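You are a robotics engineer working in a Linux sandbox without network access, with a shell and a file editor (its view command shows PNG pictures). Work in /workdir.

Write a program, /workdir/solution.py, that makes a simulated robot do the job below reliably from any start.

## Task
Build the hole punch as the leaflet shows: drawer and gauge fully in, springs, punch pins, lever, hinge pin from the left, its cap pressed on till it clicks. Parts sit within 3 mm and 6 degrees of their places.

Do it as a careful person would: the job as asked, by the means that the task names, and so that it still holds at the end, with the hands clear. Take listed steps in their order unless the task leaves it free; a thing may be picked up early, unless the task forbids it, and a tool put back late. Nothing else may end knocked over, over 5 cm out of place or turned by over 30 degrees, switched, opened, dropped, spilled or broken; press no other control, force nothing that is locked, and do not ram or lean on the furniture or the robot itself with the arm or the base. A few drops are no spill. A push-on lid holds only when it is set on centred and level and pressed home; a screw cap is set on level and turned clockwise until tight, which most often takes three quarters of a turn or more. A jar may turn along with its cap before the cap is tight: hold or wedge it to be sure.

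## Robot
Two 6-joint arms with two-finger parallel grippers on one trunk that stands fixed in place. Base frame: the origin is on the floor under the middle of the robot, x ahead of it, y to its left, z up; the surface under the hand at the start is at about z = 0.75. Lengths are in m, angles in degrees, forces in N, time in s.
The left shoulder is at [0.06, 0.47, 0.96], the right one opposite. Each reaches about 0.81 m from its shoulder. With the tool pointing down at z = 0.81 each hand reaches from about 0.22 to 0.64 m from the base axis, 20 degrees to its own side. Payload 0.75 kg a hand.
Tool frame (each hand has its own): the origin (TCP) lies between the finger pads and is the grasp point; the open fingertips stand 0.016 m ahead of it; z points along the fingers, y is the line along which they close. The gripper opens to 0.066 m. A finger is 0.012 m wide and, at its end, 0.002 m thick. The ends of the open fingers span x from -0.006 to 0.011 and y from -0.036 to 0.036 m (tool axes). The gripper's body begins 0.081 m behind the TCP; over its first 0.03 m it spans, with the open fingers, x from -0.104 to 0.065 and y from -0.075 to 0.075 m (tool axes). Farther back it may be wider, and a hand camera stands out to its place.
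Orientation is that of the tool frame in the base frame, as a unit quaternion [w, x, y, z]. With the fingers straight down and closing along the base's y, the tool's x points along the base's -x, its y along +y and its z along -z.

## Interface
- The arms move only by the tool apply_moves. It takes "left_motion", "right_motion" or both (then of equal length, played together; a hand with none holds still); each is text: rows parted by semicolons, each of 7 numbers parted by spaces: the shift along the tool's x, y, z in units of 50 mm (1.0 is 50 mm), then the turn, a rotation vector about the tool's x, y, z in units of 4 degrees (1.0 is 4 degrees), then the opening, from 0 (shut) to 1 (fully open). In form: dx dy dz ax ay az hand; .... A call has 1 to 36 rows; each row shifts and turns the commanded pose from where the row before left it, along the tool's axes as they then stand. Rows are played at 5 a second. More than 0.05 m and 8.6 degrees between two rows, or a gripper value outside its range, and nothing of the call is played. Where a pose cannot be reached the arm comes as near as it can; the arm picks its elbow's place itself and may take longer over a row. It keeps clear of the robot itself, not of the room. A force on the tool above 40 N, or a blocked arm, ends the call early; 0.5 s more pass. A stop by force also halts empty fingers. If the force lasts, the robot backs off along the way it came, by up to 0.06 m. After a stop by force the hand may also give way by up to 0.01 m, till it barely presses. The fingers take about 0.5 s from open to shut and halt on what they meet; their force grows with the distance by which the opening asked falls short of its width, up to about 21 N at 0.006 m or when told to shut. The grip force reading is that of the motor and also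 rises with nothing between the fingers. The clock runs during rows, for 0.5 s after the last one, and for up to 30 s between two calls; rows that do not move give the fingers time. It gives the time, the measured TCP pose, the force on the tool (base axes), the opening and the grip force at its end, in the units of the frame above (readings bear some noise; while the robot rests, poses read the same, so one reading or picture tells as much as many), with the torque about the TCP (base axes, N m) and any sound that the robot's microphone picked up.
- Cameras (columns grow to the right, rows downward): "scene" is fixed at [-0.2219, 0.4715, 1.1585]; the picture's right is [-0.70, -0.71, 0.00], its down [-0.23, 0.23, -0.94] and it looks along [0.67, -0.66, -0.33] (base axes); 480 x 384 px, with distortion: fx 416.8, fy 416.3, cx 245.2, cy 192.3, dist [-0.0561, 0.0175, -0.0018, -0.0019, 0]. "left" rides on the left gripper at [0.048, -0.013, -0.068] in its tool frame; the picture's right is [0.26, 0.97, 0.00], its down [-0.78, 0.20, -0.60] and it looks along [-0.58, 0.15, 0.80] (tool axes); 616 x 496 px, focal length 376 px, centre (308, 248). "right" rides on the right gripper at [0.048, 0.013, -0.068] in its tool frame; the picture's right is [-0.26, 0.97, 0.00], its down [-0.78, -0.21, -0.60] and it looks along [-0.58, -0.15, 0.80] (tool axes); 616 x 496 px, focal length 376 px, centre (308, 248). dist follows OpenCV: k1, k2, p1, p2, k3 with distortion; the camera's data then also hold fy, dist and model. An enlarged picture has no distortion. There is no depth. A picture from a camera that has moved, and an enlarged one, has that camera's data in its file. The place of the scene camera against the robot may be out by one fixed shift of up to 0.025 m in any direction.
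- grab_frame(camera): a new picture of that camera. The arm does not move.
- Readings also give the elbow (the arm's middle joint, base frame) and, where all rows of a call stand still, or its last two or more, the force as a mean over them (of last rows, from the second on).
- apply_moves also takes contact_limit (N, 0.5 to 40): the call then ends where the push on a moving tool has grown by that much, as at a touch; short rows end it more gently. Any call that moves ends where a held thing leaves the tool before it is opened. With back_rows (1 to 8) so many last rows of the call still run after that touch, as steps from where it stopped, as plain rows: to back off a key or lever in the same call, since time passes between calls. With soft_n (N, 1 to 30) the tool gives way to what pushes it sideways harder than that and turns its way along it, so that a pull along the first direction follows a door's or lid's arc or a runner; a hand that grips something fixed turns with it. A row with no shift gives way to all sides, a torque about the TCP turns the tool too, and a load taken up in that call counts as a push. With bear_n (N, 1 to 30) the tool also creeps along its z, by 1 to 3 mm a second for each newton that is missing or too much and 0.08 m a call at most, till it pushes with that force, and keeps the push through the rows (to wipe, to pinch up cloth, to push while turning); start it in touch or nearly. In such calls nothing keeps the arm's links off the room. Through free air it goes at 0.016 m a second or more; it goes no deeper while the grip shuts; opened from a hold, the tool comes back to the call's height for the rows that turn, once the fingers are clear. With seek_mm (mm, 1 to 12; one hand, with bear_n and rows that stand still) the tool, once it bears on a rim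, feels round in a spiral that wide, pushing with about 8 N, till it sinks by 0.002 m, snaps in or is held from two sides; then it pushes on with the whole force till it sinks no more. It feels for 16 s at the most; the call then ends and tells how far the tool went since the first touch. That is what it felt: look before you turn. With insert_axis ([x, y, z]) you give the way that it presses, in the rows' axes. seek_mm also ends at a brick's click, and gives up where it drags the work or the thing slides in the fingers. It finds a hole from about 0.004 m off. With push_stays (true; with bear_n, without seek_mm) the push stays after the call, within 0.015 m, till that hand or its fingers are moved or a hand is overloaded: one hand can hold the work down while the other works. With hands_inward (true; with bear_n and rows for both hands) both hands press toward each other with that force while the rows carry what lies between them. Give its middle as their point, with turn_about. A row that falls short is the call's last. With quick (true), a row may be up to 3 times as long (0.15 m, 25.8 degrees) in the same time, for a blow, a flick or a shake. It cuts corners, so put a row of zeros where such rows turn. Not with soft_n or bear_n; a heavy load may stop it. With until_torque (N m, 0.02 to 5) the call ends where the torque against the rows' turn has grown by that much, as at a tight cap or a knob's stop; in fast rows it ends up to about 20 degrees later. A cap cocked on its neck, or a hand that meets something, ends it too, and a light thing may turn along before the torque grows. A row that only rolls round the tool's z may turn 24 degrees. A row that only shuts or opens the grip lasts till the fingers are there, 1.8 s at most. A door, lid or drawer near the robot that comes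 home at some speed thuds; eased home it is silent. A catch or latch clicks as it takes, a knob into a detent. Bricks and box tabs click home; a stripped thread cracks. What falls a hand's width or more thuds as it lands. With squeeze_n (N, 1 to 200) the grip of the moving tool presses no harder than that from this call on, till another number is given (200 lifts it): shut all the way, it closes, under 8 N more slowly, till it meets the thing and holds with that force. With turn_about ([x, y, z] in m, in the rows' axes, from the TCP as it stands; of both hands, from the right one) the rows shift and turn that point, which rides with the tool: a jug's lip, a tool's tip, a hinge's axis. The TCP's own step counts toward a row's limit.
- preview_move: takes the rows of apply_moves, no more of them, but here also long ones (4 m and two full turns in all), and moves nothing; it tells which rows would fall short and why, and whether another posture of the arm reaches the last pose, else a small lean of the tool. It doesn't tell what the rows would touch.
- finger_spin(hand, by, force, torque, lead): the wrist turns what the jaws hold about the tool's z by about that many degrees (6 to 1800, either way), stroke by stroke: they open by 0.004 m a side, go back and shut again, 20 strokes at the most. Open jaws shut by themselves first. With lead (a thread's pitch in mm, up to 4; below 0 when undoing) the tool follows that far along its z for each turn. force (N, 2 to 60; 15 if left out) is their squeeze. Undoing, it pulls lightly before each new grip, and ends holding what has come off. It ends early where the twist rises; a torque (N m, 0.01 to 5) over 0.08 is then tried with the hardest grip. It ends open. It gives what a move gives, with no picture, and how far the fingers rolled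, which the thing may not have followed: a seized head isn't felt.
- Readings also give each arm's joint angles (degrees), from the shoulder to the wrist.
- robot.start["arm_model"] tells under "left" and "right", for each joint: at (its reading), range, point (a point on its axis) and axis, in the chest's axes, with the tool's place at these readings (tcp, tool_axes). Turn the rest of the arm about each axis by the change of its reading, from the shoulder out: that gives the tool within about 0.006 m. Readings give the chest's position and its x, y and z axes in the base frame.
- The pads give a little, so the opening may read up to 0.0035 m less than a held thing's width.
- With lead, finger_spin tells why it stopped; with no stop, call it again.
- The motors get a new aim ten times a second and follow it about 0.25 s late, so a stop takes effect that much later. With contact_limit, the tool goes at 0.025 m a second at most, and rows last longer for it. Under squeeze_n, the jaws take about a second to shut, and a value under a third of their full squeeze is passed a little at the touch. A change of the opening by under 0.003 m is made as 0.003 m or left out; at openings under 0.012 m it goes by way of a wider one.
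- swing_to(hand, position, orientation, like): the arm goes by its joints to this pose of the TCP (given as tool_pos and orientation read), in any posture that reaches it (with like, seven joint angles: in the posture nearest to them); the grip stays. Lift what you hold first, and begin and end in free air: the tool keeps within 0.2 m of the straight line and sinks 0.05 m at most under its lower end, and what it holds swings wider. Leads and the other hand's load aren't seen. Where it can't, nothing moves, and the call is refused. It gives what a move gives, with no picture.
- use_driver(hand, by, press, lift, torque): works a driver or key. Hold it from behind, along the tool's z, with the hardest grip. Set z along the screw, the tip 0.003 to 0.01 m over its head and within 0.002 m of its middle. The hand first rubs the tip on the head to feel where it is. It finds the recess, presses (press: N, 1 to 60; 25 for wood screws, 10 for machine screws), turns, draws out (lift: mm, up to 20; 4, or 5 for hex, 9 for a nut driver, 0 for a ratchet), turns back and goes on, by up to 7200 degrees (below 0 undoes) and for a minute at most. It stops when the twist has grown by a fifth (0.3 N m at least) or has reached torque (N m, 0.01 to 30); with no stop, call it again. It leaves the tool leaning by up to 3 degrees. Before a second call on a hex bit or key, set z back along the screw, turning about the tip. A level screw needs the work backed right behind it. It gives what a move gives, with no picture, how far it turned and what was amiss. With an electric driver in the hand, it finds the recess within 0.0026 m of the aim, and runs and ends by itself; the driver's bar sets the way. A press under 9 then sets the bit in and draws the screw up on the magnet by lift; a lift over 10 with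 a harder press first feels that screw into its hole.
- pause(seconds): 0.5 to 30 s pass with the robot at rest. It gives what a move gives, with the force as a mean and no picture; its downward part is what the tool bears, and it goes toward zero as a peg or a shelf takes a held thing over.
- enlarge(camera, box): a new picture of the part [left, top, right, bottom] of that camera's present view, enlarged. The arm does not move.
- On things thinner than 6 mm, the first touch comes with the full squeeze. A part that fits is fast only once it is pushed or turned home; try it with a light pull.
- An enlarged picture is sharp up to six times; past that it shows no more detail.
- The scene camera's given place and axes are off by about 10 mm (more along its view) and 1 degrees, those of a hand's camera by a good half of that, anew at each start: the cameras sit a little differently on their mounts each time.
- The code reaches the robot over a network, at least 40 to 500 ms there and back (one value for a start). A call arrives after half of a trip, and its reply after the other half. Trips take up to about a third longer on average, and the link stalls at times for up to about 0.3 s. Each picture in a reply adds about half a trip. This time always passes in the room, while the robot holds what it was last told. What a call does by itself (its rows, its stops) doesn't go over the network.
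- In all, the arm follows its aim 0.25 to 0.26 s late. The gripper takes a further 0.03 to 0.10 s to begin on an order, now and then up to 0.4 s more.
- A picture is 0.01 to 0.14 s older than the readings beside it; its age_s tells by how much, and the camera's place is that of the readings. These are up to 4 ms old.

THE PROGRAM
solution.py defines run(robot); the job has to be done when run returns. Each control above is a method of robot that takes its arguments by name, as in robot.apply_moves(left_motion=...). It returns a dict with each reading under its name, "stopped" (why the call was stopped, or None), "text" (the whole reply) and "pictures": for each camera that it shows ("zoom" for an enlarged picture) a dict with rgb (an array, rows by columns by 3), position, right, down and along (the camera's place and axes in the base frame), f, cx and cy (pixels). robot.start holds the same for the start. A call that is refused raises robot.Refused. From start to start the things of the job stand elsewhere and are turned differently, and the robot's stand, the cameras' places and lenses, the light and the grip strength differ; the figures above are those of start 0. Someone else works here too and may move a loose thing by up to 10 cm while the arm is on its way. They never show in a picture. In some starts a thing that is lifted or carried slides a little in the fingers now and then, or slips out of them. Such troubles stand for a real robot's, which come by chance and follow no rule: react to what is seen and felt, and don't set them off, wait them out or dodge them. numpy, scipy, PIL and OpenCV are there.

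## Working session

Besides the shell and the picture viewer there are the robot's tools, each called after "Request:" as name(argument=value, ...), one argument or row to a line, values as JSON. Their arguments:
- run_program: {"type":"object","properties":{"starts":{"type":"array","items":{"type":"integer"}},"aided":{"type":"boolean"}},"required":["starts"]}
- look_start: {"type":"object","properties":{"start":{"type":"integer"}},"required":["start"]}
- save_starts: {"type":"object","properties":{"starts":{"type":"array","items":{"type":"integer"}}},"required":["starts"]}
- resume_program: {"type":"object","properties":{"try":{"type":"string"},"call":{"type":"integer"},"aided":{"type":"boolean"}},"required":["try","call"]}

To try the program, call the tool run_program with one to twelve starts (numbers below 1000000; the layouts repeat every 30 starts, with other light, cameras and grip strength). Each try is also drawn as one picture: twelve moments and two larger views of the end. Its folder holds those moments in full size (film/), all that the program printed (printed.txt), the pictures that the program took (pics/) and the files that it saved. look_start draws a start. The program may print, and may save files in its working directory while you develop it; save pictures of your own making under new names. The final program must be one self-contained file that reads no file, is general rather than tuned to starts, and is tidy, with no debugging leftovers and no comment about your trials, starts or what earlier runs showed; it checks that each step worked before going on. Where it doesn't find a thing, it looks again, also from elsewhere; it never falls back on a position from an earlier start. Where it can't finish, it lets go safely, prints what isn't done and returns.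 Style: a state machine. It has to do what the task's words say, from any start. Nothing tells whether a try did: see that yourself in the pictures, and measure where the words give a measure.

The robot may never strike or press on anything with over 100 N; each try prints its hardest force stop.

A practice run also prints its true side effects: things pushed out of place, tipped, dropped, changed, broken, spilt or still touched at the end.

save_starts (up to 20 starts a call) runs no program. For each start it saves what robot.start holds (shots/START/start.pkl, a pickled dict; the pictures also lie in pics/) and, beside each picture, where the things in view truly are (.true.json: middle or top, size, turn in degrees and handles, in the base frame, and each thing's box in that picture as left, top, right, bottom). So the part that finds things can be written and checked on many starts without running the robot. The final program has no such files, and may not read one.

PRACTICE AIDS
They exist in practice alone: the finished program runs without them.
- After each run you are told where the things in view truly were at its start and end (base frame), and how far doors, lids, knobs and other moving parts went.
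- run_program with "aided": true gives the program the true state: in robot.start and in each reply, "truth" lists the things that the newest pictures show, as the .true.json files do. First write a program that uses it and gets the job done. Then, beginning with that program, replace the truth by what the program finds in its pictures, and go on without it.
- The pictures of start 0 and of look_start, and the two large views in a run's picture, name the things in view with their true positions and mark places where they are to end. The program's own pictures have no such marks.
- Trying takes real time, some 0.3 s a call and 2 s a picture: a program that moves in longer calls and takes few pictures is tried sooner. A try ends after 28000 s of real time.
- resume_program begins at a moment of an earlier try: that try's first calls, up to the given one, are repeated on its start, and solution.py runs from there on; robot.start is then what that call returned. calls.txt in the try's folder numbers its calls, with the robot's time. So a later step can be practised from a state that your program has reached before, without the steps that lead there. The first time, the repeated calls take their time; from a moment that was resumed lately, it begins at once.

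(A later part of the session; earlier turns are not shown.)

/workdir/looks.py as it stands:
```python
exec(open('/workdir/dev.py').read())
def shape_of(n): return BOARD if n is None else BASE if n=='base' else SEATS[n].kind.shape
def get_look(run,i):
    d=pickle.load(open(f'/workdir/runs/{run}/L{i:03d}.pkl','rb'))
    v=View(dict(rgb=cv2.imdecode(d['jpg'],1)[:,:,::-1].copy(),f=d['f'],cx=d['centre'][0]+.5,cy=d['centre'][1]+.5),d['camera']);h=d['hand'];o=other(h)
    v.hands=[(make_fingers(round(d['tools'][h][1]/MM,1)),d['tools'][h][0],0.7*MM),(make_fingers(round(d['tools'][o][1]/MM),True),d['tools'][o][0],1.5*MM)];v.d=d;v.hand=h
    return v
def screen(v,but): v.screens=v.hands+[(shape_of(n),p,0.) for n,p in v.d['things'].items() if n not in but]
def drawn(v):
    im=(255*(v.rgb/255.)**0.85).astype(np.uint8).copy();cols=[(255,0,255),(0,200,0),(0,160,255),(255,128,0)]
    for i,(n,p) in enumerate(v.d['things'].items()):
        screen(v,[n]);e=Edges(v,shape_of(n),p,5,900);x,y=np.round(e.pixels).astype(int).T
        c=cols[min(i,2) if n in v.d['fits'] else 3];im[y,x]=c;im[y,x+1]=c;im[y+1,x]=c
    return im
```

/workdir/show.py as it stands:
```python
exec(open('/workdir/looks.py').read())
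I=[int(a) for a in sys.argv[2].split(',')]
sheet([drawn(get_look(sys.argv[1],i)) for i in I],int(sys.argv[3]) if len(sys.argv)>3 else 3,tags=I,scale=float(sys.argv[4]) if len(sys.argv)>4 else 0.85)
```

```bash
cd /workdir; cat runs/046_start2352/printed.txt; grep -n "====\|PRINT" runs/046_start2352/out.txt | cut -c1-150 | sed -n 1,90p
```

```text
Trouble in insert: the left hand was stopped on its way: stopped in row 6 (left hand): the held thing left the tool; the commanded pose is now the measured one
Trouble in insert: the hinge pin does not go in
Trouble in insert: the hinge pin does not go in
The hole punch is built.
1:[0] ==== S01 survey None None cpu 0 t None
29:[46] ==== S02 choose None None cpu 56 t 140.8
30:[46] ==== S03 pick drawer ('right', 20) cpu 56 t 140.8
37:[57] ==== S04 insert drawer ('right', 20) cpu 57 t 164.9
81:[96] ==== S05 check drawer ('right', 20) cpu 67 t 229.3
86:[98] ==== S06 push drawer ('right', 20) cpu 68 t 229.3
99:[108] ==== S07 check drawer ('right', 20) cpu 68 t 249.4
106:[112] ==== S08 choose drawer ('right', 20) cpu 69 t 249.4
107:[112] ==== S09 pick gauge ('left', 20) cpu 69 t 249.4
114:[123] ==== S10 insert gauge ('left', 20) cpu 70 t 272.1
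136:[145] ==== S11 check gauge ('left', 20) cpu 73 t 316.5
144:[151] ==== S12 push gauge ('left', 20) cpu 74 t 327.6
157:[162] ==== S13 check gauge ('left', 20) cpu 74 t 350.3
168:[171] ==== S14 choose gauge ('left', 20) cpu 76 t 366.5
169:[171] ==== S15 pick left spring ('left', 20) cpu 76 t 366.5
175:[185] ==== S16 insert left spring ('left', 20) cpu 77 t 395.9
254:[250] ==== S17 check left spring ('left', 20) cpu 87 t 484.8
262:[254] ==== S18 choose left spring ('left', 20) cpu 89 t 484.8
263:[254] ==== S19 pick right spring ('left', 20) cpu 91 t 484.8
269:[268] ==== S20 insert right spring ('left', 20) cpu 92 t 517.6
314:[309] ==== S21 check right spring ('left', 20) cpu 98 t 593.9
322:[313] ==== S22 choose right spring ('left', 20) cpu 101 t 593.9
323:[313] ==== S23 pick left pin ('right', 20) cpu 102 t 593.9
329:[328] ==== S24 insert left pin ('right', 20) cpu 102 t 628.3
361:[357] ==== S25 check left pin ('right', 20) cpu 106 t 670.2
368:[361] ==== S26 choose left pin ('right', 20) cpu 107 t 670.2
369:[361] ==== S27 pick right pin ('right', 20) cpu 108 t 670.2
375:[372] ==== S28 insert right pin ('right', 20) cpu 109 t 691.4
411:[405] ==== S29 check right pin ('right', 20) cpu 112 t 745.8
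418:[409] ==== S30 choose right pin ('right', 20) cpu 113 t 745.8
419:[409] ==== S31 pick lever ('left', 20) cpu 113 t 745.8
425:[420] ==== S32 insert lever ('left', 20) cpu 114 t 766.4
428:[423] PRINT Trouble in insert: the left hand was stopped on its way: stopped in row 6 (left hand): the held thing left the tool; the commanded pos
429:[423] ==== S33 recover lever ('left', 20) cpu 114 t 774.6
431:[427] ==== S34 choose lever ('left', 20) cpu 115 t 790.6
432:[427] ==== S35 locate lever ('left', 20) cpu 115 t 790.6
437:[433] ==== S36 choose lever ('left', 20) cpu 129 t 802.6
438:[433] ==== S37 pick lever ('left', 20) cpu 129 t 802.6
444:[444] ==== S38 insert lever ('left', 20) cpu 130 t 839.8
468:[467] ==== S39 check lever ('left', 20) cpu 134 t 877.9
475:[471] ==== S40 choose lever ('left', 20) cpu 135 t 877.9
476:[471] ==== S41 relay hinge pin None cpu 135 t 877.9
486:[491] ==== S42 choose hinge pin ('right', 20) cpu 150 t 947.3
487:[491] ==== S43 pick hinge pin ('left', 20) cpu 150 t 947.3
494:[503] ==== S44 insert hinge pin ('left', 20) cpu 151 t 974.2
653:[629] PRINT Trouble in insert: the hinge pin does not go in
654:[629] ==== S45 recover hinge pin ('left', 20) cpu 164 t 1148.3
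656:[636] ==== S46 choose hinge pin ('left', 20) cpu 164 t 1172.1
657:[636] ==== S47 check lever ('left', 20) cpu 164 t 1172.1
663:[639] ==== S48 choose lever ('left', 20) cpu 165 t 1175.8
664:[639] ==== S49 insert hinge pin ('left', 20) cpu 165 t 1175.8
826:[768] PRINT Trouble in insert: the hinge pin does not go in
827:[768] ==== S50 recover hinge pin ('left', 20) cpu 178 t 1351.5
829:[775] ==== S51 set_down hinge pin ('left', 20) cpu 178 t 1375.3
832:[781] ==== S52 choose hinge pin ('left', 20) cpu 179 t 1389.6
833:[781] ==== S53 check lever ('left', 20) cpu 179 t 1389.6
842:[788] ==== S54 choose lever ('left', 20) cpu 180 t 1402.3
843:[788] ==== S55 pick hinge pin ('left', 20) cpu 180 t 1402.3
850:[802] ==== S56 insert hinge pin ('left', 20) cpu 181 t 1429.2
905:[848] ==== S57 check hinge pin ('left', 20) cpu 186 t 1497.8
912:[852] ==== S58 choose hinge pin ('left', 20) cpu 187 t 1497.8
913:[852] ==== S59 pick cap ('right', 20) cpu 187 t 1497.8
920:[864] ==== S60 insert cap ('right', 20) cpu 189 t 1527.0
948:[890] ==== S61 check cap ('right', 20) cpu 191 t 1573.3
961:[902] ==== S62 press cap ('right', 20) cpu 193 t 1596.3
1027:[943] ==== S63 check cap ('right', 20) cpu 196 t 1660.0
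1037:[951] ==== S64 choose cap ('right', 20) cpu 197 t 1674.8
1038:[951] ==== S65 check drawer ('right', 20) cpu 197 t 1674.8
1043:[953] ==== S66 choose drawer ('right', 20) cpu 197 t 1674.8
1044:[953] ==== S67 check gauge ('right', 20) cpu 197 t 1674.8
1055:[963] ==== S68 choose gauge ('right', 20) cpu 198 t 1693.6
1056:[963] ==== S69 finish None ('right', 20) cpu 198 t 1693.6
1057:[964] PRINT The hole punch is built.
```

```bash
cd /workdir; cat runs/046_start2447/printed.txt; awk '/==== S.. pick left pin/{f=1} /==== S.. pick lever/{f=0} f' runs/046_start2447/out.txt | cut -c1-170 | head -130
```

```text
Trouble in insert: the left pin is not as it should be
Trouble in insert: the left pin is not as it should be
Trouble in pick: the right pin is not where it was
The hole punch is built.
[268] ==== S23 pick left pin ('right', 28) cpu 84 t 574.5
[270] L125 right z1.0 board:0.91/307(0.8,0.1d) base:0.86/91(0.1,0.1d) left pin:0.58/73(0.3,0.4d)
[271] L126 right z2.3 board:0.73/289(0.2,0.1d) left pin:0.80/177(0.2,1.3d)
[273] L127 right z2.1 board:0.79/262(0.3,0.2d) left pin:0.85/174(0.4,0.4d)
[279] L128 right z1.9 board:0.81/187(0.2,0.2d) left pin:0.43/191(0.7,1.3d)
[279] picked left pin right 28 gap 12.8 slip [-1.24 -0.04 -1.01  0.63  1.09  0.21]
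[279] ==== S24 insert left pin ('right', 28) cpu 85 t 599.1
[282] L129 right z1.0 board:0.93/275(0.7,0.1d) base:0.73/182(0.4,0.1d)
[283] watch left True [-155.09  176.58  222.47]
[284] L130 left z1.0 board:0.85/368(1.0,0.1d) base:0.74/369(0.3,0.0d)
[286] L131 left z1.0 board:0.86/355(0.1,0.0d) base:0.74/360(0.1,0.0d) left pin:0.74/21(0.5,0.2d)
[287] L132 left z5.0 board:0.83/183(0.1,0.0d) base:0.78/490(0.6,0.1d) left pin:0.57/107(0.2,0.5d)
[288] L133 right z1.0 board:0.95/287(0.1,0.1d) base:0.75/216(0.2,0.0d) left pin:0.55/103(0.4,0.2d)
[289] L134 right z1.9 board:0.94/277(0.2,0.0d) base:0.72/430(0.1,0.0d) left pin:0.45/197(0.1,0.1d)
[289]    F r look short 48.5 aside [0.6 2.9] rot [0.3 1.2 0.1] F [-3.6 -5.  -2. ] base [-0.1  -0.08] 0.2
[290]    F r slide 40.5 short 40.6 aside [-0.2  1.2] rot [-0.1  0.3 -0. ] F [-0.5  0.1 -1.6]
[291] L135 left z5.0 board:0.86/133(0.0,0.0d) base:0.77/490(0.2,0.1d) left pin:0.53/112(0.7,0.3d)
[292] L136 right z1.9 board:0.94/255(0.2,0.0d) base:0.69/480(0.4,0.0d) left pin:0.46/195(0.0,0.1d)
[292]    F r look short 40.6 aside [0.5 0.4] rot [ 0.1 -0.  -0.2] F [-0.5  0.1 -1.6] base [ 0.04 -0.08] 0.3
[293]    F r peck 36.5 short 37.9 aside [ 1.4 -0.5] rot [ 0.1 -0.3  0.1] F [0.1 0.  3.3]
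[294]    F r peck 36.5 short 37.5 aside [-0.  -0.7] rot [ 0.1 -0.2  0.2] F [1.  0.2 2.4]
[295]    F r go_on 30.0 short 29.4 aside [ 0.2 -0.8] rot [ 0.1 -0.4  0.3] F [0.5 1.  2.5]
[296] L137 left z4.5 board:0.84/109(0.1,0.0d) base:0.76/490(0.3,0.0d) left pin:0.53/68(0.9,0.1d)
[297] L138 right z1.7 board:0.95/275(0.6,0.0d) base:0.74/481(0.4,0.1d) left pin:0.45/148(0.0,0.0d)
[297]    F r look short 29.2 aside [-0.6  0.2] rot [ 0.2 -0.2  0.1] F [0.5 1.  2.5] base [0.04 0.  ] 0.3
[298]    F r slide 22.5 short 22.6 aside [-0.3  0.4] rot [0.1 0.1 0.1] F [-0.5 -1.5 -0.2]
[299] L139 left z4.3 board:0.86/70(0.0,0.0d) base:0.75/490(0.3,0.0d) left pin:0.26/55!(0.0,0.0d)
[300] L140 right z1.6 board:0.96/261(0.3,0.0d) base:0.78/465(0.3,0.0d) left pin:0.40/131(0.0,0.0d)
[300] prefers left pin False
[300]    F r look short 22.9 aside [ 0.3 -0.3] rot [ 0.2 -0.1  0. ] F [-0.5 -1.5 -0.2] base [ 0.03 -0.02] 0.3
[301]    F r peck 18.5 short 17.5 aside [-0.7  0.7] rot [-0.1 -0.3  0.1] F [1.5 1.8 2.4]
[302]    F r peck 18.5 short 17.4 aside [-0.2  0. ] rot [ 0.  -0.1  0.1] F [-2.  -1.2  2.5]
[303]    F r go_on 12.0 short 13.3 aside [ 0.1 -0.6] rot [ 0.  -0.2  0.1] F [-1.1 -0.2  3. ]
[304] L141 left z3.9 board:0.84/123(0.0,0.0d) base:0.73/490(0.1,0.0d) left pin:0.26/34!(0.0,0.0d)
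[305] L142 right z1.4 board:0.91/234(0.4,0.1d) base:0.77/431(0.2,0.1d) left pin:0.34/93!(0.0,0.0d)
[305] prefers left pin True
[305] PRINT Trouble in insert: the left pin is not as it should be
[305] ==== S25 recover left pin ('right', 28) cpu 91 t 647.1
[312] L143 left z1.0 board:0.96/289(0.8,0.1d) base:0.78/371(0.3,0.1d)
[314] ==== S26 choose left pin ('right', 28) cpu 92 t 682.3
[314] ==== S27 check left spring ('right', 28) cpu 92 t 682.3
[315] watch left True [-109.31  130.16  163.42]
[316] L144 left z1.0 board:0.91/363(0.7,0.1d) base:0.77/490(0.2,0.0d) left spring:0.63/28(0.3,0.1d)
[317] L145 left z5.0 base:0.73/490(0.2,0.1d) left spring:0.67/166(0.7,0.7d)
[317] prefers left spring False
[317] examine left spring True [0.71 1.43 2.66]
[317] check left spring choose [0.71 1.43 2.66] [-0.93  0.43  0.72] [-1.93 -1.84  1.89] base [0.07 0.15 0.41] [0.01 0.15 0.2 ]
[317] ==== S28 choose left spring ('right', 28) cpu 93 t 686.4
[317] ==== S29 insert left pin ('right', 28) cpu 93 t 686.4
[320] L146 right z1.0 board:0.93/268(0.8,0.1d) base:0.75/208(0.4,0.1d)
[321] watch left True [-120.19  210.11  220.41]
[322] L147 left z1.0 board:0.86/472(0.7,0.1d) base:0.72/458(0.1,0.0d)
[324] L148 left z1.0 board:0.87/428(0.1,0.0d) base:0.72/424(0.1,0.0d) left pin:0.52/19(0.4,0.9d)
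[325] L149 left z5.0 board:0.94/182(0.0,0.0d) base:0.78/490(0.3,0.1d) left pin:0.51/113(3.2,0.5d)
[326] L150 right z1.0 board:0.93/276(0.1,0.0d) base:0.76/228(0.1,0.0d) left pin:0.41/105(0.5,0.4d)
[327] L151 right z1.9 board:0.95/252(0.1,0.0d) base:0.67/449(0.0,0.0d) left pin:0.33/198!(0.0,0.0d)
[327] prefers left pin False
[327]    F r look short 48.7 aside [ 1.  -3.4] rot [ 0.  -1.  -0.7] F [-3.2 -4.  -1.2] base [0.07 0.06] 0.2
[328]    F r slide 40.5 short 45.1 aside [ 1.4 -0.7] rot [ 0.2 -0.4 -0. ] F [2.9 5.2 0.4]
[329] L152 left z5.0 board:0.93/158(0.1,0.0d) base:0.80/490(0.3,0.0d) left pin:0.47/118(0.5,0.3d)
[330] L153 right z1.9 board:0.94/243(0.2,0.0d) base:0.68/456(0.4,0.0d) left pin:0.21/197!(0.0,0.0d)
[330] prefers left pin False
[330]    F r look short 44.7 aside [ 1.8 -1.2] rot [ 0.1 -0.9 -0.2] F [2.9 5.2 0.4] base [-0.03  0.04] 0.2
[331]    F r slide 40.5 short 45.0 aside [ 1.5 -0.7] rot [ 0.1 -0.4  0.2] F [2.4 3.4 1.4]
[332] L154 left z5.0 board:0.91/200(0.1,0.0d) base:0.79/490(0.1,0.0d) left pin:0.38/114!(0.0,0.0d)
[333] L155 right z1.9 board:0.93/248(0.1,0.0d) base:0.68/464(0.1,0.0d) left pin:0.24/198!(0.0,0.0d)
[333] prefers left pin False
[333] PRINT Trouble in insert: the left pin is not as it should be
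[333] ==== S30 recover left pin ('right', 28) cpu 100 t 718.7
[340] L156 left z1.0 board:0.96/291(0.8,0.1d) base:0.77/391(0.2,0.1d)
[342] ==== S31 set_down left pin ('right', 28) cpu 100 t 754.0
[345] L157 right z1.0 board:0.88/106(0.6,0.1d) base:0.84/65(0.1,0.0d) left pin:0.19/105!(0.0,0.0d)
[346] L158 right z1.9 board:0.92/71(0.1,0.0d) left pin:0.14/195!(0.0,0.0d)
[349] ==== S32 choose left pin ('right', 28) cpu 102 t 775.6
[349] ==== S33 check left spring ('right', 28) cpu 102 t 775.6
[350] watch right True [  43.13 -134.46  132.57]
[351] L159 right z1.0 board:0.92/216(0.2,0.1d) base:0.85/304(0.3,0.0d) left spring:0.79/31(1.1,0.2d)
[352] L160 right z5.0 base:0.69/478(0.1,0.1d) left spring:0.71/167(0.5,3.9d)
[354] watch left True [-109.9   130.2   162.23]
[355] L161 left z1.0 board:0.91/368(0.5,0.1d) base:0.76/490(0.1,0.0d) left spring:0.72/30(0.0,0.1d)
[356] L162 left z5.0 base:0.74/490(0.2,0.1d) left spring:0.63/158(0.1,0.5d)
[356] prefers left spring False
[356] examine left spring True [0.48 0.23 1.19]
[356] check left spring choose [0.48 0.23 1.19] [-0.16  0.34  0.48] [ 1.19 -0.06  1.52] base [0.06 0.07 0.43] [0.01 0.16 0.22]
[356] ==== S34 choose left spring ('right', 28) cpu 104 t 789.7
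[356] ==== S35 pick left pin ('right', 28) cpu 104 t 789.7
[358] L163 right z1.0 board:0.86/490(0.5,0.1d) base:0.76/49(0.1,0.0d) left pin:0.55/60(0.2,0.7d)
[359] L164 right z2.3 board:0.72/490(0.1,0.1d) left pin:0.79/141(0.2,1.3d)
[361] L165 right z2.1 board:0.68/490(0.4,0.1d) left pin:0.84/141(0.2,0.5d)
[368] L166 right z1.9 board:0.73/463(0.3,0.1d) left pin:0.75/192(0.5,2.5d)
[368] picked left pin right 28 gap 12.8 slip [ 0.43 -0.07  0.71 -0.87 -2.58  0.17]
[368] ==== S36 insert left pin ('right', 28) cpu 105 t 815.8
[371] L167 right z1.0 board:0.94/280(0.7,0.1d) base:0.79/237(0.3,0.0d)
[372] watch left True [-155.04  178.27  219.89]
[373] L168 left z1.0 board:0.86/368(0.6,0.0d) base:0.73/372(0.1,0.0d)
[375] L169 left z1.0 board:0.87/352(0.1,0.0d) base:0.74/367(0.0,0.0d) left pin:0.78/20(0.9,0.8d)
[376] L170 left z5.0 board:0.81/191(0.1,0.0d) base:0.81/490(0.6,0.1d) left pin:0.72/103(0.4,1.1d)
[377] L171 right z1.0 board:0.90/285(0.2,0.1d) base:0.81/308(0.1,0.0d) left pin:0.64/103(0.1,0.1d)
[378] L172 right z1.9 board:0.93/234(0.0,0.0d) base:0.75/490(0.1,0.0d) left pin:0.76/192(0.4,1.8d)
[378]    F r look short 48.0 aside [-0.1  0.4] rot [-0.2  0.3  0.2] F [-0.4  0.7 -1.1] base [0.07 0.09] 0.2
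[379]    F r slide 40.5 short 41.3 aside [0.4 0.2] rot [-0.1  0.3  0.4] F [-3.6 -5.6 -1.6]
[380] L173 left z5.0 board:0.78/162(0.0,0.0d) base:0.78/490(0.2,0.0d) left pin:0.55/88(0.6,0.3d)
[381] L174 right z1.9 board:0.92/232(0.1,0.0d) base:0.73/490(0.3,0.0d) left pin:0.75/194(0.0,0.3d)
[381]    F r look short 41.6 aside [0.1 0.9] rot [-0.1  0.6  0.2] F [-3.6 -5.6 -1.6] base [0.07 0.05] 0.2
[382]    F r peck 36.5 short 35.8 aside [0.4 1.2] rot [-0.1  0.1 -0.1] F [-3.3 -4.2  2.9]
[383]    F r peck 36.5 short 37.1 aside [-0.4 -1.9] rot [-0.3 -0.1  0.1] F [-1.   0.2  3.2]
[384]    F r peck 36.5 short 33.9 aside [-0.   0.7] rot [-0.2  0.   0.1] F [-0.8 -0.9  1.6]
[385]    F r go_on 30.0 short 33.4 aside [0.5 0.2] rot [-0.1 -0.2  0.1] F [0.4 1.5 3.2]
[386]    F r go_on 30.4 short 30.3 aside [ 0.6 -0.2] rot [-0.1 -0.2  0.1] F [ 0.3 -0.4  2.5]
[387] L175 left z4.8 board:0.83/82(0.0,0.0d) base:0.78/490(0.3,0.1d) left pin:0.64/54(0.2,0.2d)
[388] L176 right z1.8 board:0.97/231(0.2,0.0d) base:0.77/490(0.6,0.1d) left pin:0.81/162(0.0,0.2d)
[388]    F r look short 29.6 aside [1.  0.1] rot [-0.2 -0.2 -0.3] F [ 0.3 -0.4  2.5] base [-0.02  0.04] 0.2
[389]    F r slide 22.5 short 22.7 aside [1.2 1.2] rot [-0.   0.  -0.2] F [-2.6 -2.9 -1.3]
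[390] L177 left z4.4 board:0.86/96(0.1,0.0d) base:0.77/490(0.4,0.0d) left pin:0.76/33(0.1,0.1d)
[391] L178 right z1.6 board:0.97/213(0.2,0.0d) base:0.80/490(0.3,0.0d) left pin:0.82/132(0.0,0.1d)
[391]    F r look short 22.9 aside [1.3 0.9] rot [ 0.   0.1 -0.4] F [-2.6 -2.9 -1.3] base [-0.2  -0.01] 0.3
[392]    F r peck 18.5 short 17.9 aside [1.6 1.5] rot [0.3 0.  0. ] F [-1.9 -2.5  2.8]
[393]    F r peck 18.5 short 16.6 aside [-0.1  1. ] rot [0.2 0.5 0.1] F [-7.  -9.6  1.9]
[394]    F r peck 18.5 short 17.5 aside [0.5 0.1] rot [0.  0.2 0.2] F [-1.2 -2.8  1.1]
[395]    F r go_on 12.0 short 11.1 aside [-0.   0.2] rot [0.2 0.5 0.2] F [-3.7 -5.5  2.3]
[396] L179 left z3.8 board:0.84/130(0.0,0.0d) base:0.75/490(0.0,0.1d)
[397] L180 right z1.4 board:0.97/142(0.1,0.0d) base:0.76/490(0.1,0.0d) left pin:0.79/84(0.0,0.0d)
[397]    F r look short 11.1 aside [0.  0.4] rot [ 0.1  0.5 -0. ] F [-3.7 -5.5  2.3] base [-0.18 -0.03] 0.2
[398]    F r slide 2.0 short 3.7 aside [ 1.4 -1.2] rot [-0.2 -0.2 -0. ] F [6.  9.7 1.4]
[399] L181 left z4.2 board:0.92/63(0.0,0.0d) base:0.74/490(0.1,0.1d)
[400] L182 right z1.4 board:0.96/134(0.1,0.0d) base:0.74/490(0.1,0.1d) left pin:0.67/81(0.0,0.1d)
[400]    F r look short 3.6 aside [ 1.3 -1. ] rot [-0.1 -0.  -0. ] F [6.  9.7 1.4] base [-0.12  0.02] 0.2
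[401]    F r slide 1.0 short 3.8 aside [ 1.6 -0.6] rot [-0.  -0.2 -0.1] F [-3.4 -5.4  1.3]
[402] L183 left z4.2 board:0.93/62(0.0,0.0d) base:0.73/490(0.0,0.0d)
[403] L184 right z1.4 board:0.96/131(0.2,0.0d) base:0.75/490(0.2,0.1d) left pin:0.63/82(0.0,0.1d)
```

```bash
cd /workdir; sed -n 494,560p runs/046_start2352/out.txt | cut -c1-170; python3 show.py 046_start2447 127,128,132,134,140,166 3 0.85
```

```text
[503] ==== S44 insert hinge pin ('left', 20) cpu 151 t 974.2
[506] L233 left z1.0 board:0.91/302(0.5,0.1d) base:0.74/35(0.1,0.0d)
[507] watch right True [-176.73   29.13  141.18]
[508] L234 right z1.0 board:0.81/446(0.4,0.1d) base:0.84/225(0.1,0.0d)
[510] L235 right z1.0 board:0.81/445(0.0,0.0d) base:0.84/225(0.0,0.0d) hinge pin:0.69/66(2.6,3.0d)
[511] L236 right z5.0 board:0.87/290(0.1,0.0d) base:0.82/210(0.1,0.1d) hinge pin:0.84/170(1.2,0.7d)
[512] L237 left z1.0 board:0.90/249(0.5,0.1d) base:0.59/23(0.0,0.0d) hinge pin:0.68/81(0.1,0.1d)
[512] prefers hinge pin False
[512]    F l look short 135.9 aside [ 0.6 -5.8] rot [-0.3  2.7  0.4] F [ 2.2 -1.6 -0.6] base [ 0.2  -1.97] 1.2
[513]    F l slide 130.5 short 131.3 aside [-1.  -1.4] rot [-0.   0.4  0.2] F [-0.3 -0.7 -2.3]
[514] L238 right z5.0 board:0.86/232(0.1,0.0d) base:0.83/182(0.1,0.1d) hinge pin:0.84/173(1.2,0.4d)
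[515] L239 left z1.0 board:0.89/274(0.5,0.1d) base:0.70/34(0.1,0.0d) hinge pin:0.66/80(0.0,0.0d)
[515]    F l look short 130.9 aside [-1.8 -1.1] rot [-0.2  0.2  0.6] F [-0.3 -0.7 -2.3] base [ 0.39 -2.06] 1.2
[516]    F l slide 130.5 short 130.6 aside [-1.9  0. ] rot [ 0.3 -0.  -0. ] F [-1.1  0.6 -1. ]
[517] L240 right z5.0 board:0.85/220(0.1,0.0d) base:0.84/179(0.1,0.0d) hinge pin:0.83/175(0.7,0.3d)
[518] L241 left z1.0 board:0.89/275(0.4,0.1d) base:0.66/36(0.2,0.0d) hinge pin:0.68/80(0.0,0.0d)
[518]    F l look short 130.3 aside [-2.5 -0.2] rot [ 0.1 -0.   0.2] F [-1.1  0.6 -1. ] base [ 0.55 -1.99] 1.2
[519]    F l slide 130.5 short 130.5 aside [ 0.1 -0.4] rot [ 0.1  0.2 -0.2] F [-1.1  0.6 -1. ]
[520] L242 right z5.0 board:0.86/221(0.1,0.0d) base:0.83/180(0.2,0.0d) hinge pin:0.83/174(0.5,0.2d)
[521] L243 left z1.0 board:0.89/265(0.3,0.1d) base:0.72/42(0.2,0.0d) hinge pin:0.73/80(0.1,0.1d)
[521]    F l look short 129.9 aside [1.3 0.5] rot [-0.3  0.   0. ] F [-1.1  0.6 -1. ] base [ 0.56 -2.01] 1.2
[522]    F l peck 126.5 short 127.6 aside [ 1.2 -0.7] rot [ 0.   0.2 -0.2] F [-6.7  6.3  0.4]
[523]    F l peck 126.5 short 127.6 aside [-0.2 -0.6] rot [ 0.1  0.3 -0. ] F [-6.   6.4  1.3]
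[524]    F l go_on 120.0 short 124.4 aside [ 1.5 -1.6] rot [0.2 0.6 0.1] F [-7.5  9.9  0.8]
[525] L244 right z5.0 board:0.85/193(0.2,0.0d) base:0.84/169(0.1,0.0d) hinge pin:0.89/149(0.7,0.2d)
[526] L245 left z1.0 board:0.89/277(0.3,0.1d) base:0.69/42(0.3,0.0d) hinge pin:0.72/80(0.1,0.1d)
[526]    F l look short 124.5 aside [ 0.9 -1.8] rot [-0.1  0.5  0.2] F [-7.5  9.9  0.8] base [ 0.59 -2.04] 1.2
[527]    F l slide 130.5 short 129.7 aside [1.1 0.8] rot [-0.3  0.1  0.1] F [ 0.  -0.3 -0.8]
[528] L246 right z5.0 board:0.85/197(0.1,0.0d) base:0.82/178(0.1,0.1d) hinge pin:0.86/171(0.7,0.1d)
[529] L247 left z1.0 board:0.89/265(0.3,0.0d) base:0.68/42(0.3,0.0d) hinge pin:0.73/80(0.1,0.1d)
[529]    F l look short 130.2 aside [0.8 1.1] rot [-0.5 -0.1  0. ] F [ 0.  -0.3 -0.8] base [ 0.56 -2.03] 1.0
[530]    F l peck 126.5 short 127.5 aside [-1.   0.3] rot [ 0.2 -0.1  0.1] F [-6.  7.  1.]
[531]    F l go_on 120.0 short 124.6 aside [ 0.4 -1.3] rot [0.2 0.4 0.1] F [-5.8  9.1  1.5]
[532] L248 right z5.0 board:0.87/201(0.2,0.0d) base:0.83/175(0.3,0.0d) hinge pin:0.85/147(0.7,0.2d)
[533] L249 left z1.0 board:0.90/280(0.3,0.1d) base:0.69/40(0.2,0.0d) hinge pin:0.72/80(0.1,0.1d)
[533]    F l look short 124.6 aside [ 0.5 -1.2] rot [0.1 0.5 0.2] F [-5.8  9.1  1.5] base [ 0.55 -2.14] 1.1
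[534]    F l slide 130.5 short 129.9 aside [0.9 0.2] rot [-0.1 -0.   0.2] F [ 4.3 -2.3 -2.7]
[535] L250 right z5.0 board:0.85/204(0.2,0.0d) base:0.81/183(0.2,0.1d) hinge pin:0.85/171(0.7,0.2d)
[536] L251 left z1.0 board:0.89/265(0.4,0.1d) base:0.71/42(0.4,0.0d) hinge pin:0.72/80(0.1,0.1d)
[536]    F l look short 130.5 aside [0.9 0.4] rot [-0.4 -0.3  0.1] F [ 4.3 -2.3 -2.7] base [ 0.49 -2.14] 0.9
[537]    F l peck 126.5 short 127.1 aside [-0.1 -0.9] rot [ 0.1 -0.2  0.1] F [-6.4  6.3  0.7]
[538]    F l go_on 120.0 short 124.8 aside [ 1.2 -2.5] rot [0.2 0.2 0.1] F [-8.1 10.5  0.8]
[539] L252 right z5.0 board:0.87/204(0.2,0.0d) base:0.84/171(0.4,0.1d) hinge pin:0.86/150(0.8,0.3d)
[540] L253 left z1.0 board:0.89/277(0.5,0.2d) base:0.73/42(0.3,0.0d) hinge pin:0.72/80(0.0,0.1d)
[540]    F l look short 124.8 aside [ 1.4 -2.6] rot [0.1 0.2 0.2] F [-8.1 10.5  0.8] base [ 0.5  -2.24] 1.0
[541]    F l slide 130.5 short 129.5 aside [-1.   0.5] rot [ 0.2 -0.1  0.4] F [-2.   1.  -1.8]
[542] L254 right z5.0 board:0.86/211(0.2,0.0d) base:0.83/176(0.5,0.0d) hinge pin:0.76/174(0.7,0.2d)
[543] L255 left z1.0 board:0.89/273(0.6,0.2d) base:0.72/39(0.2,0.0d) hinge pin:0.71/80(0.0,0.1d)
[543]    F l look short 129.6 aside [-0.5  0.7] rot [ 0.  -0.1  0.4] F [-2.   1.  -1.8] base [ 0.52 -2.25] 1.0
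[544]    F l peck 126.5 short 128.8 aside [0.9 0.6] rot [-0.   0.1 -0.1] F [-6.8  7.1  0.7]
[545]    F l go_on 120.0 short 124.5 aside [ 2.9 -1.3] rot [-0.   0.5 -0.1] F [-6.1 10.2  0.4]
[546] L256 right z5.0 board:0.85/189(0.1,0.0d) base:0.84/165(0.3,0.0d) hinge pin:0.90/149(2.3,1.7d)
[547] L257 left z1.0 board:0.90/272(0.2,0.0d) base:0.69/43(0.2,0.0d) hinge pin:0.71/79(0.7,0.5d)
[547] prefers hinge pin False
[547]    F l look short 124.5 aside [1.7 1.7] rot [-0.4 -0.8  0.4] F [-6.1 10.2  0.4] base [ 0.68 -2.22] 1.0
[548]    F l slide 130.5 short 132.0 aside [ 1.4 -0.4] rot [-0.   0.1 -0.1] F [ 3.6 -2.2 -1.9]
[549] L258 right z5.0 board:0.86/217(0.1,0.0d) base:0.83/172(0.4,0.0d) hinge pin:0.85/175(0.8,0.5d)
[550] L259 left z1.0 board:0.89/248(0.1,0.0d) base:0.72/36(0.4,0.0d) hinge pin:0.69/79(0.3,0.2d)
[550]    F l look short 131.8 aside [0.8 0. ] rot [-0.2  0.   0.1] F [ 3.6 -2.2 -1.9] base [ 0.82 -2.11] 1.0
[551]    F l peck 126.5 short 127.9 aside [-1.4 -1.3] rot [-0.1  0.4 -0.2] F [-5.7  6.4 -0.1]
[552]    F l peck 126.5 short 127.3 aside [-2.2  1.1] rot [ 0.2  0.  -0. ] F [-6.   6.1  0.5]
[553]    F l peck 126.5 short 127.6 aside [0.3 0.3] rot [ 0.   0.  -0.3] F [-7.1  6.3 -0.1]
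[554]    F l peck 126.5 short 128.1 aside [-0.7  0.5] rot [-0.   0.1 -0.1] F [-6.5  6.2  1.6]
[555]    F l go_on 120.0 short 124.4 aside [ 0.2 -3.2] rot [ 0.2  0.7 -0.2] F [-8.4 11.   1.5]
[556] L260 right z5.0 board:0.87/210(0.1,0.0d) base:0.85/173(0.2,0.0d) hinge pin:0.90/148(1.0,0.6d)
[557] L261 left z1.0 board:0.89/253(0.7,0.2d) base:0.72/34(0.2,0.0d) hinge pin:0.66/81(0.1,0.0d)
[557]    F l look short 124.5 aside [-0.2 -2.4] rot [-0.   0.3  0.1] F [-8.4 11.   1.5] base [ 0.84 -2.13] 1.0
```

View /workdir/pics/a.png

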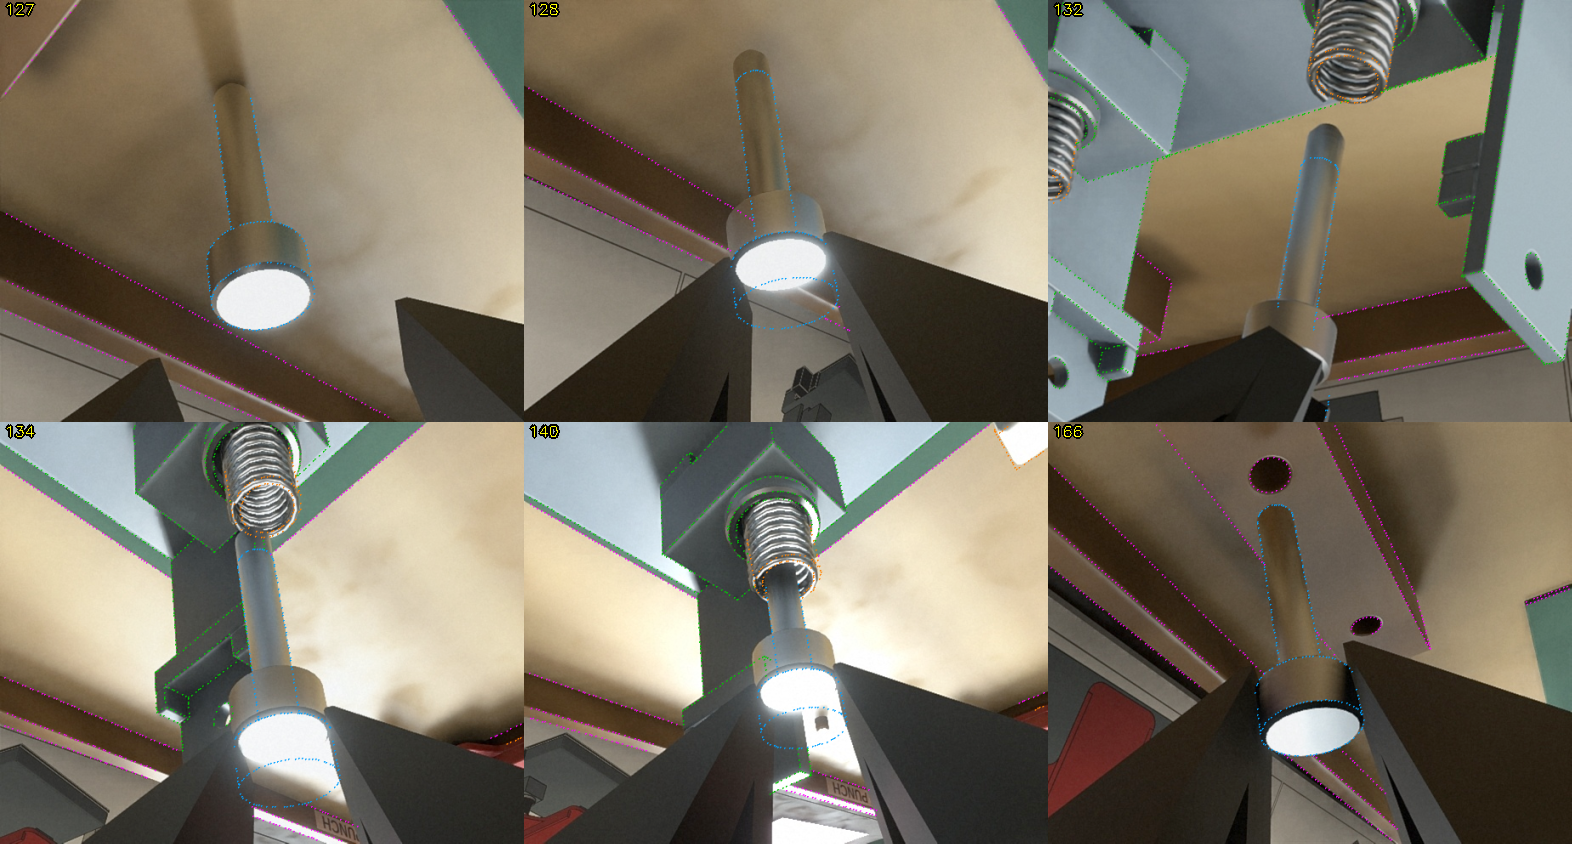

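```bash
cd /workdir; grep "go_on\|F l look short 12[0-6]" runs/046_start2352/out.txt | awk -F'[][]' '$2>503 && $2<850' | cut -c1-130 | head -90; python3 show.py 046_start2352 242,244,245,248,256,260 3 0.85
```

```text
[524]    F l go_on 120.0 short 124.4 aside [ 1.5 -1.6] rot [0.2 0.6 0.1] F [-7.5  9.9  0.8]
[526]    F l look short 124.5 aside [ 0.9 -1.8] rot [-0.1  0.5  0.2] F [-7.5  9.9  0.8] base [ 0.59 -2.04] 1.2
[531]    F l go_on 120.0 short 124.6 aside [ 0.4 -1.3] rot [0.2 0.4 0.1] F [-5.8  9.1  1.5]
[533]    F l look short 124.6 aside [ 0.5 -1.2] rot [0.1 0.5 0.2] F [-5.8  9.1  1.5] base [ 0.55 -2.14] 1.1
[538]    F l go_on 120.0 short 124.8 aside [ 1.2 -2.5] rot [0.2 0.2 0.1] F [-8.1 10.5  0.8]
[540]    F l look short 124.8 aside [ 1.4 -2.6] rot [0.1 0.2 0.2] F [-8.1 10.5  0.8] base [ 0.5  -2.24] 1.0
[545]    F l go_on 120.0 short 124.5 aside [ 2.9 -1.3] rot [-0.   0.5 -0.1] F [-6.1 10.2  0.4]
[547]    F l look short 124.5 aside [1.7 1.7] rot [-0.4 -0.8  0.4] F [-6.1 10.2  0.4] base [ 0.68 -2.22] 1.0
[555]    F l go_on 120.0 short 124.4 aside [ 0.2 -3.2] rot [ 0.2  0.7 -0.2] F [-8.4 11.   1.5]
[557]    F l look short 124.5 aside [-0.2 -2.4] rot [-0.   0.3  0.1] F [-8.4 11.   1.5] base [ 0.84 -2.13] 1.0
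[562]    F l go_on 120.0 short 124.4 aside [ 1.2 -3.8] rot [ 0.1  0.6 -0.1] F [-6.2  7.5  3. ]
[564]    F l look short 124.4 aside [ 1.2 -3.6] rot [-0.   0.5 -0. ] F [-6.2  7.5  3. ] base [ 0.88 -2.12] 0.9
[569]    F l go_on 120.0 short 124.4 aside [ 0.2 -1.1] rot [ 0.   0.3 -0. ] F [-7.3 11.4  0.9]
[571]    F l look short 124.5 aside [ 0.2 -0.9] rot [-0.   0.2  0. ] F [-7.3 11.4  0.9] base [ 0.91 -2.17] 0.9
[576]    F l go_on 120.0 short 124.6 aside [-0.4 -4.1] rot [0.2 0.5 0.1] F [-7.3  7.9  1.1]
[578]    F l look short 124.5 aside [-0.4 -3.8] rot [0.1 0.3 0.1] F [-7.3  7.9  1.1] base [ 0.93 -2.16] 0.9
[584]    F l go_on 120.0 short 124.4 aside [ 3.4 -0.9] rot [ 0.2  0.6 -0. ] F [-8.2 10.2  1.6]
[586]    F l look short 124.5 aside [ 3.5 -0.4] rot [0.1 0.4 0.1] F [-8.2 10.2  1.6] base [ 0.99 -2.19] 0.9
[593]    F l go_on 120.0 short 124.2 aside [-0.9 -2.7] rot [0.2 0.7 0.1] F [-8.4 11.1  1. ]
[595]    F l look short 125.1 aside [-2.1  0.7] rot [ 0.2 -0.7  0.5] F [-8.4 11.1  1. ] base [ 1.11 -2.22] 0.8
[603]    F l go_on 120.0 short 124.7 aside [ 1.6 -3.4] rot [0.3 0.6 0.1] F [-7.4 10.   0.3]
[605]    F l look short 125.0 aside [ 1.7 -3.3] rot [0.3 0.4 0.2] F [-7.4 10.   0.3] base [ 1.27 -2.3 ] 0.7
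[611]    F l go_on 120.0 short 124.6 aside [ 2.8 -0.8] rot [0.2 0.9 0. ] F [-7.4 11.1  1. ]
[613]    F l look short 124.7 aside [2.2 1.7] rot [ 0.1 -0.2  0.2] F [-7.4 11.1  1. ] base [ 1.64 -2.22] 0.7
[618]    F l go_on 120.0 short 124.2 aside [-0.8 -4.4] rot [ 0.2  1.  -0. ] F [-7.1  9.7  1.5]
[620]    F l look short 124.2 aside [-0.6 -3.8] rot [0.2 0.7 0. ] F [-7.1  9.7  1.5] base [ 1.76 -2.18] 0.6
[627]    F l go_on 120.0 short 124.2 aside [ 3.6 -2.8] rot [0.3 0.7 0. ] F [-7.8  9.4  0.3]
[629]    F l look short 124.1 aside [ 4.  -2.6] rot [0.2 0.6 0.1] F [-7.8  9.4  0.3] base [ 1.64 -2.17] 0.6
[655]    F l go_on 120.0 short 123.8 aside [ 0.8 -2.2] rot [0.1 0.6 0.1] F [-6.9 10.1  1.7]
[657]    F l look short 124.0 aside [ 0.9 -2. ] rot [0.  0.4 0. ] F [-6.9 10.1  1.7] base [ 1.23 -2.97] 0.6
[662]    F l go_on 120.0 short 123.8 aside [ 0.8 -1.3] rot [ 0.1  0.6 -0.1] F [-5.9  8.4  1.6]
[664]    F l look short 124.0 aside [ 0.5 -1. ] rot [0.  0.5 0. ] F [-5.9  8.4  1.6] base [ 1.25 -2.95] 0.6
[670]    F l go_on 120.0 short 123.5 aside [ 0.9 -1.9] rot [0.  0.5 0.1] F [-8.7 10.3  1.5]
[672]    F l look short 123.7 aside [ 1.4 -1.8] rot [-0.   0.5  0.1] F [-8.7 10.3  1.5] base [ 1.36 -2.79] 0.6
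[677]    F l go_on 120.0 short 123.7 aside [ 1.8 -1.9] rot [0.2 0.6 0.1] F [-8.  10.9  1.2]
[679]    F l look short 124.3 aside [1.5 0.3] rot [ 0.2 -0.5  0.2] F [-8.  10.9  1.2] base [ 1.37 -2.91] 0.6
[685]    F l go_on 120.0 short 123.6 aside [ 0.4 -2.3] rot [ 0.2  0.6 -0.2] F [-8.2 10.3  0.8]
[687]    F l look short 124.0 aside [ 0.6 -1.7] rot [ 0.2  0.5 -0.1] F [-8.2 10.3  0.8] base [ 1.49 -2.87] 0.5
[692]    F l go_on 120.0 short 123.6 aside [ 2.5 -1.9] rot [ 0.2  0.4 -0. ] F [-6.9 10.2  1.4]
[694]    F l look short 123.8 aside [ 2.2 -1.7] rot [0.1 0.2 0.1] F [-6.9 10.2  1.4] base [ 1.59 -2.72] 0.5
[699]    F l go_on 120.0 short 123.4 aside [ 1.  -0.8] rot [-0.2  0.5  0.1] F [-8.1 10.4  1.4]
[700]    F l go_on 120.4 short 123.5 aside [ 1.6 -2. ] rot [-0.1  0.9 -0. ] F [-8.  12.7  1.5]
[702]    F l look short 123.8 aside [1.8 0.2] rot [-0.1  0.  -0.1] F [-8.  12.7  1.5] base [ 1.72 -2.7 ] 0.5
[708]    F l go_on 120.0 short 123.4 aside [ 0.8 -3.3] rot [0.1 0.6 0.1] F [-7.9 10.7  1.5]
[709]    F l go_on 120.4 short 123.3 aside [ 1.9 -5. ] rot [ 0.2  0.9 -0. ] F [-8.  12.4  0.6]
[711]    F l look short 123.4 aside [ 2.  -4.1] rot [ 0.2  0.6 -0.1] F [-8.  12.4  0.6] base [ 2.12 -2.51] 0.4
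[721]    F l go_on 120.0 short 123.2 aside [ 2.9 -1.5] rot [0.4 0.6 0. ] F [-7.4 11.1  1.2]
[722]    F l go_on 120.2 short 122.5 aside [ 4.1 -3.4] rot [ 0.4  0.9 -0. ] F [-8.3 12.1  0.3]
[724]    F l look short 123.1 aside [ 4.1 -0.8] rot [ 0.3 -0.3 -0.4] F [-8.3 12.1  0.3] base [ 2.64 -2.8 ] 0.1
[730]    F l go_on 120.0 short 123.2 aside [-0.3 -0.5] rot [0.3 0.3 0.1] F [-7.6  9.5  0.7]
[731]    F l go_on 120.2 short 123.1 aside [ 0.8 -1.8] rot [ 0.3  0.7 -0.1] F [-7.8 12.1  1.2]
[733]    F l look short 123.3 aside [ 0.8 -1.9] rot [ 0.2  0.6 -0.2] F [-7.8 12.1  1.2] base [ 3.1 -3. ] -0.2
[739]    F l go_on 120.0 short 123.1 aside [ 3.2 -3.9] rot [-0.1  0.4 -0.2] F [-7.7 10.3  0.6]
[740]    F l go_on 120.1 short 123.0 aside [ 3.8 -4.9] rot [-0.   0.6 -0.1] F [-8.6 13.1  0.9]
[742]    F l look short 123.4 aside [ 3.9 -4.3] rot [-0.   0.4 -0.1] F [-8.6 13.1  0.9] base [ 3.18 -3.09] -0.3
[747]    F l go_on 120.0 short 123.4 aside [ 1.  -0.2] rot [0.1 0.4 0.1] F [-7.1 10.4  1.2]
[748]    F l go_on 120.4 short 123.3 aside [ 1.7 -2.2] rot [0.1 0.8 0.1] F [-7.7 11.5  0.9]
[750]    F l look short 123.4 aside [2.2 0.5] rot [ 0.1 -0.4 -0.1] F [-7.7 11.5  0.9] base [ 3.38 -3.23] -0.4
[757]    F l go_on 120.0 short 123.0 aside [-1.8 -2.4] rot [0.3 0.6 0. ] F [-7.3 11.2  0.4]
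[758]    F l go_on 120.0 short 123.0 aside [-1.1 -5. ] rot [0.4 1.1 0. ] F [-7.7 12.2  0.1]
[760]    F l look short 122.9 aside [-0.6 -3.2] rot [ 0.6 -0.  -0.3] F [-7.7 12.2  0.1] base [ 3.71 -3.34] -0.4
[765]    F l go_on 120.0 short 122.6 aside [ 3.5 -2.2] rot [ 0.2  0.6 -0.1] F [-7.4  9.9  1.1]
[766]    F l go_on 119.6 short 122.6 aside [ 4.1 -4. ] rot [0.3 1.  0.1] F [-8.3 12.2  1.3]
[768]    F l look short 122.9 aside [ 4.  -3.3] rot [ 0.5  0.8 -0.1] F [-8.3 12.2  1.3] base [ 3.84 -3.38] -0.6
[817]    F l go_on 120.0 short 120.3 aside [-0.4 -0.3] rot [0.4 0.4 0.1] F [-6.7  7.2  1.1]
[819]    F l look short 120.1 aside [-0.7 -0.2] rot [0.2 0.2 0.2] F [-6.7  7.2  1.1] base [ 2.07 -5.05] -0.9
```

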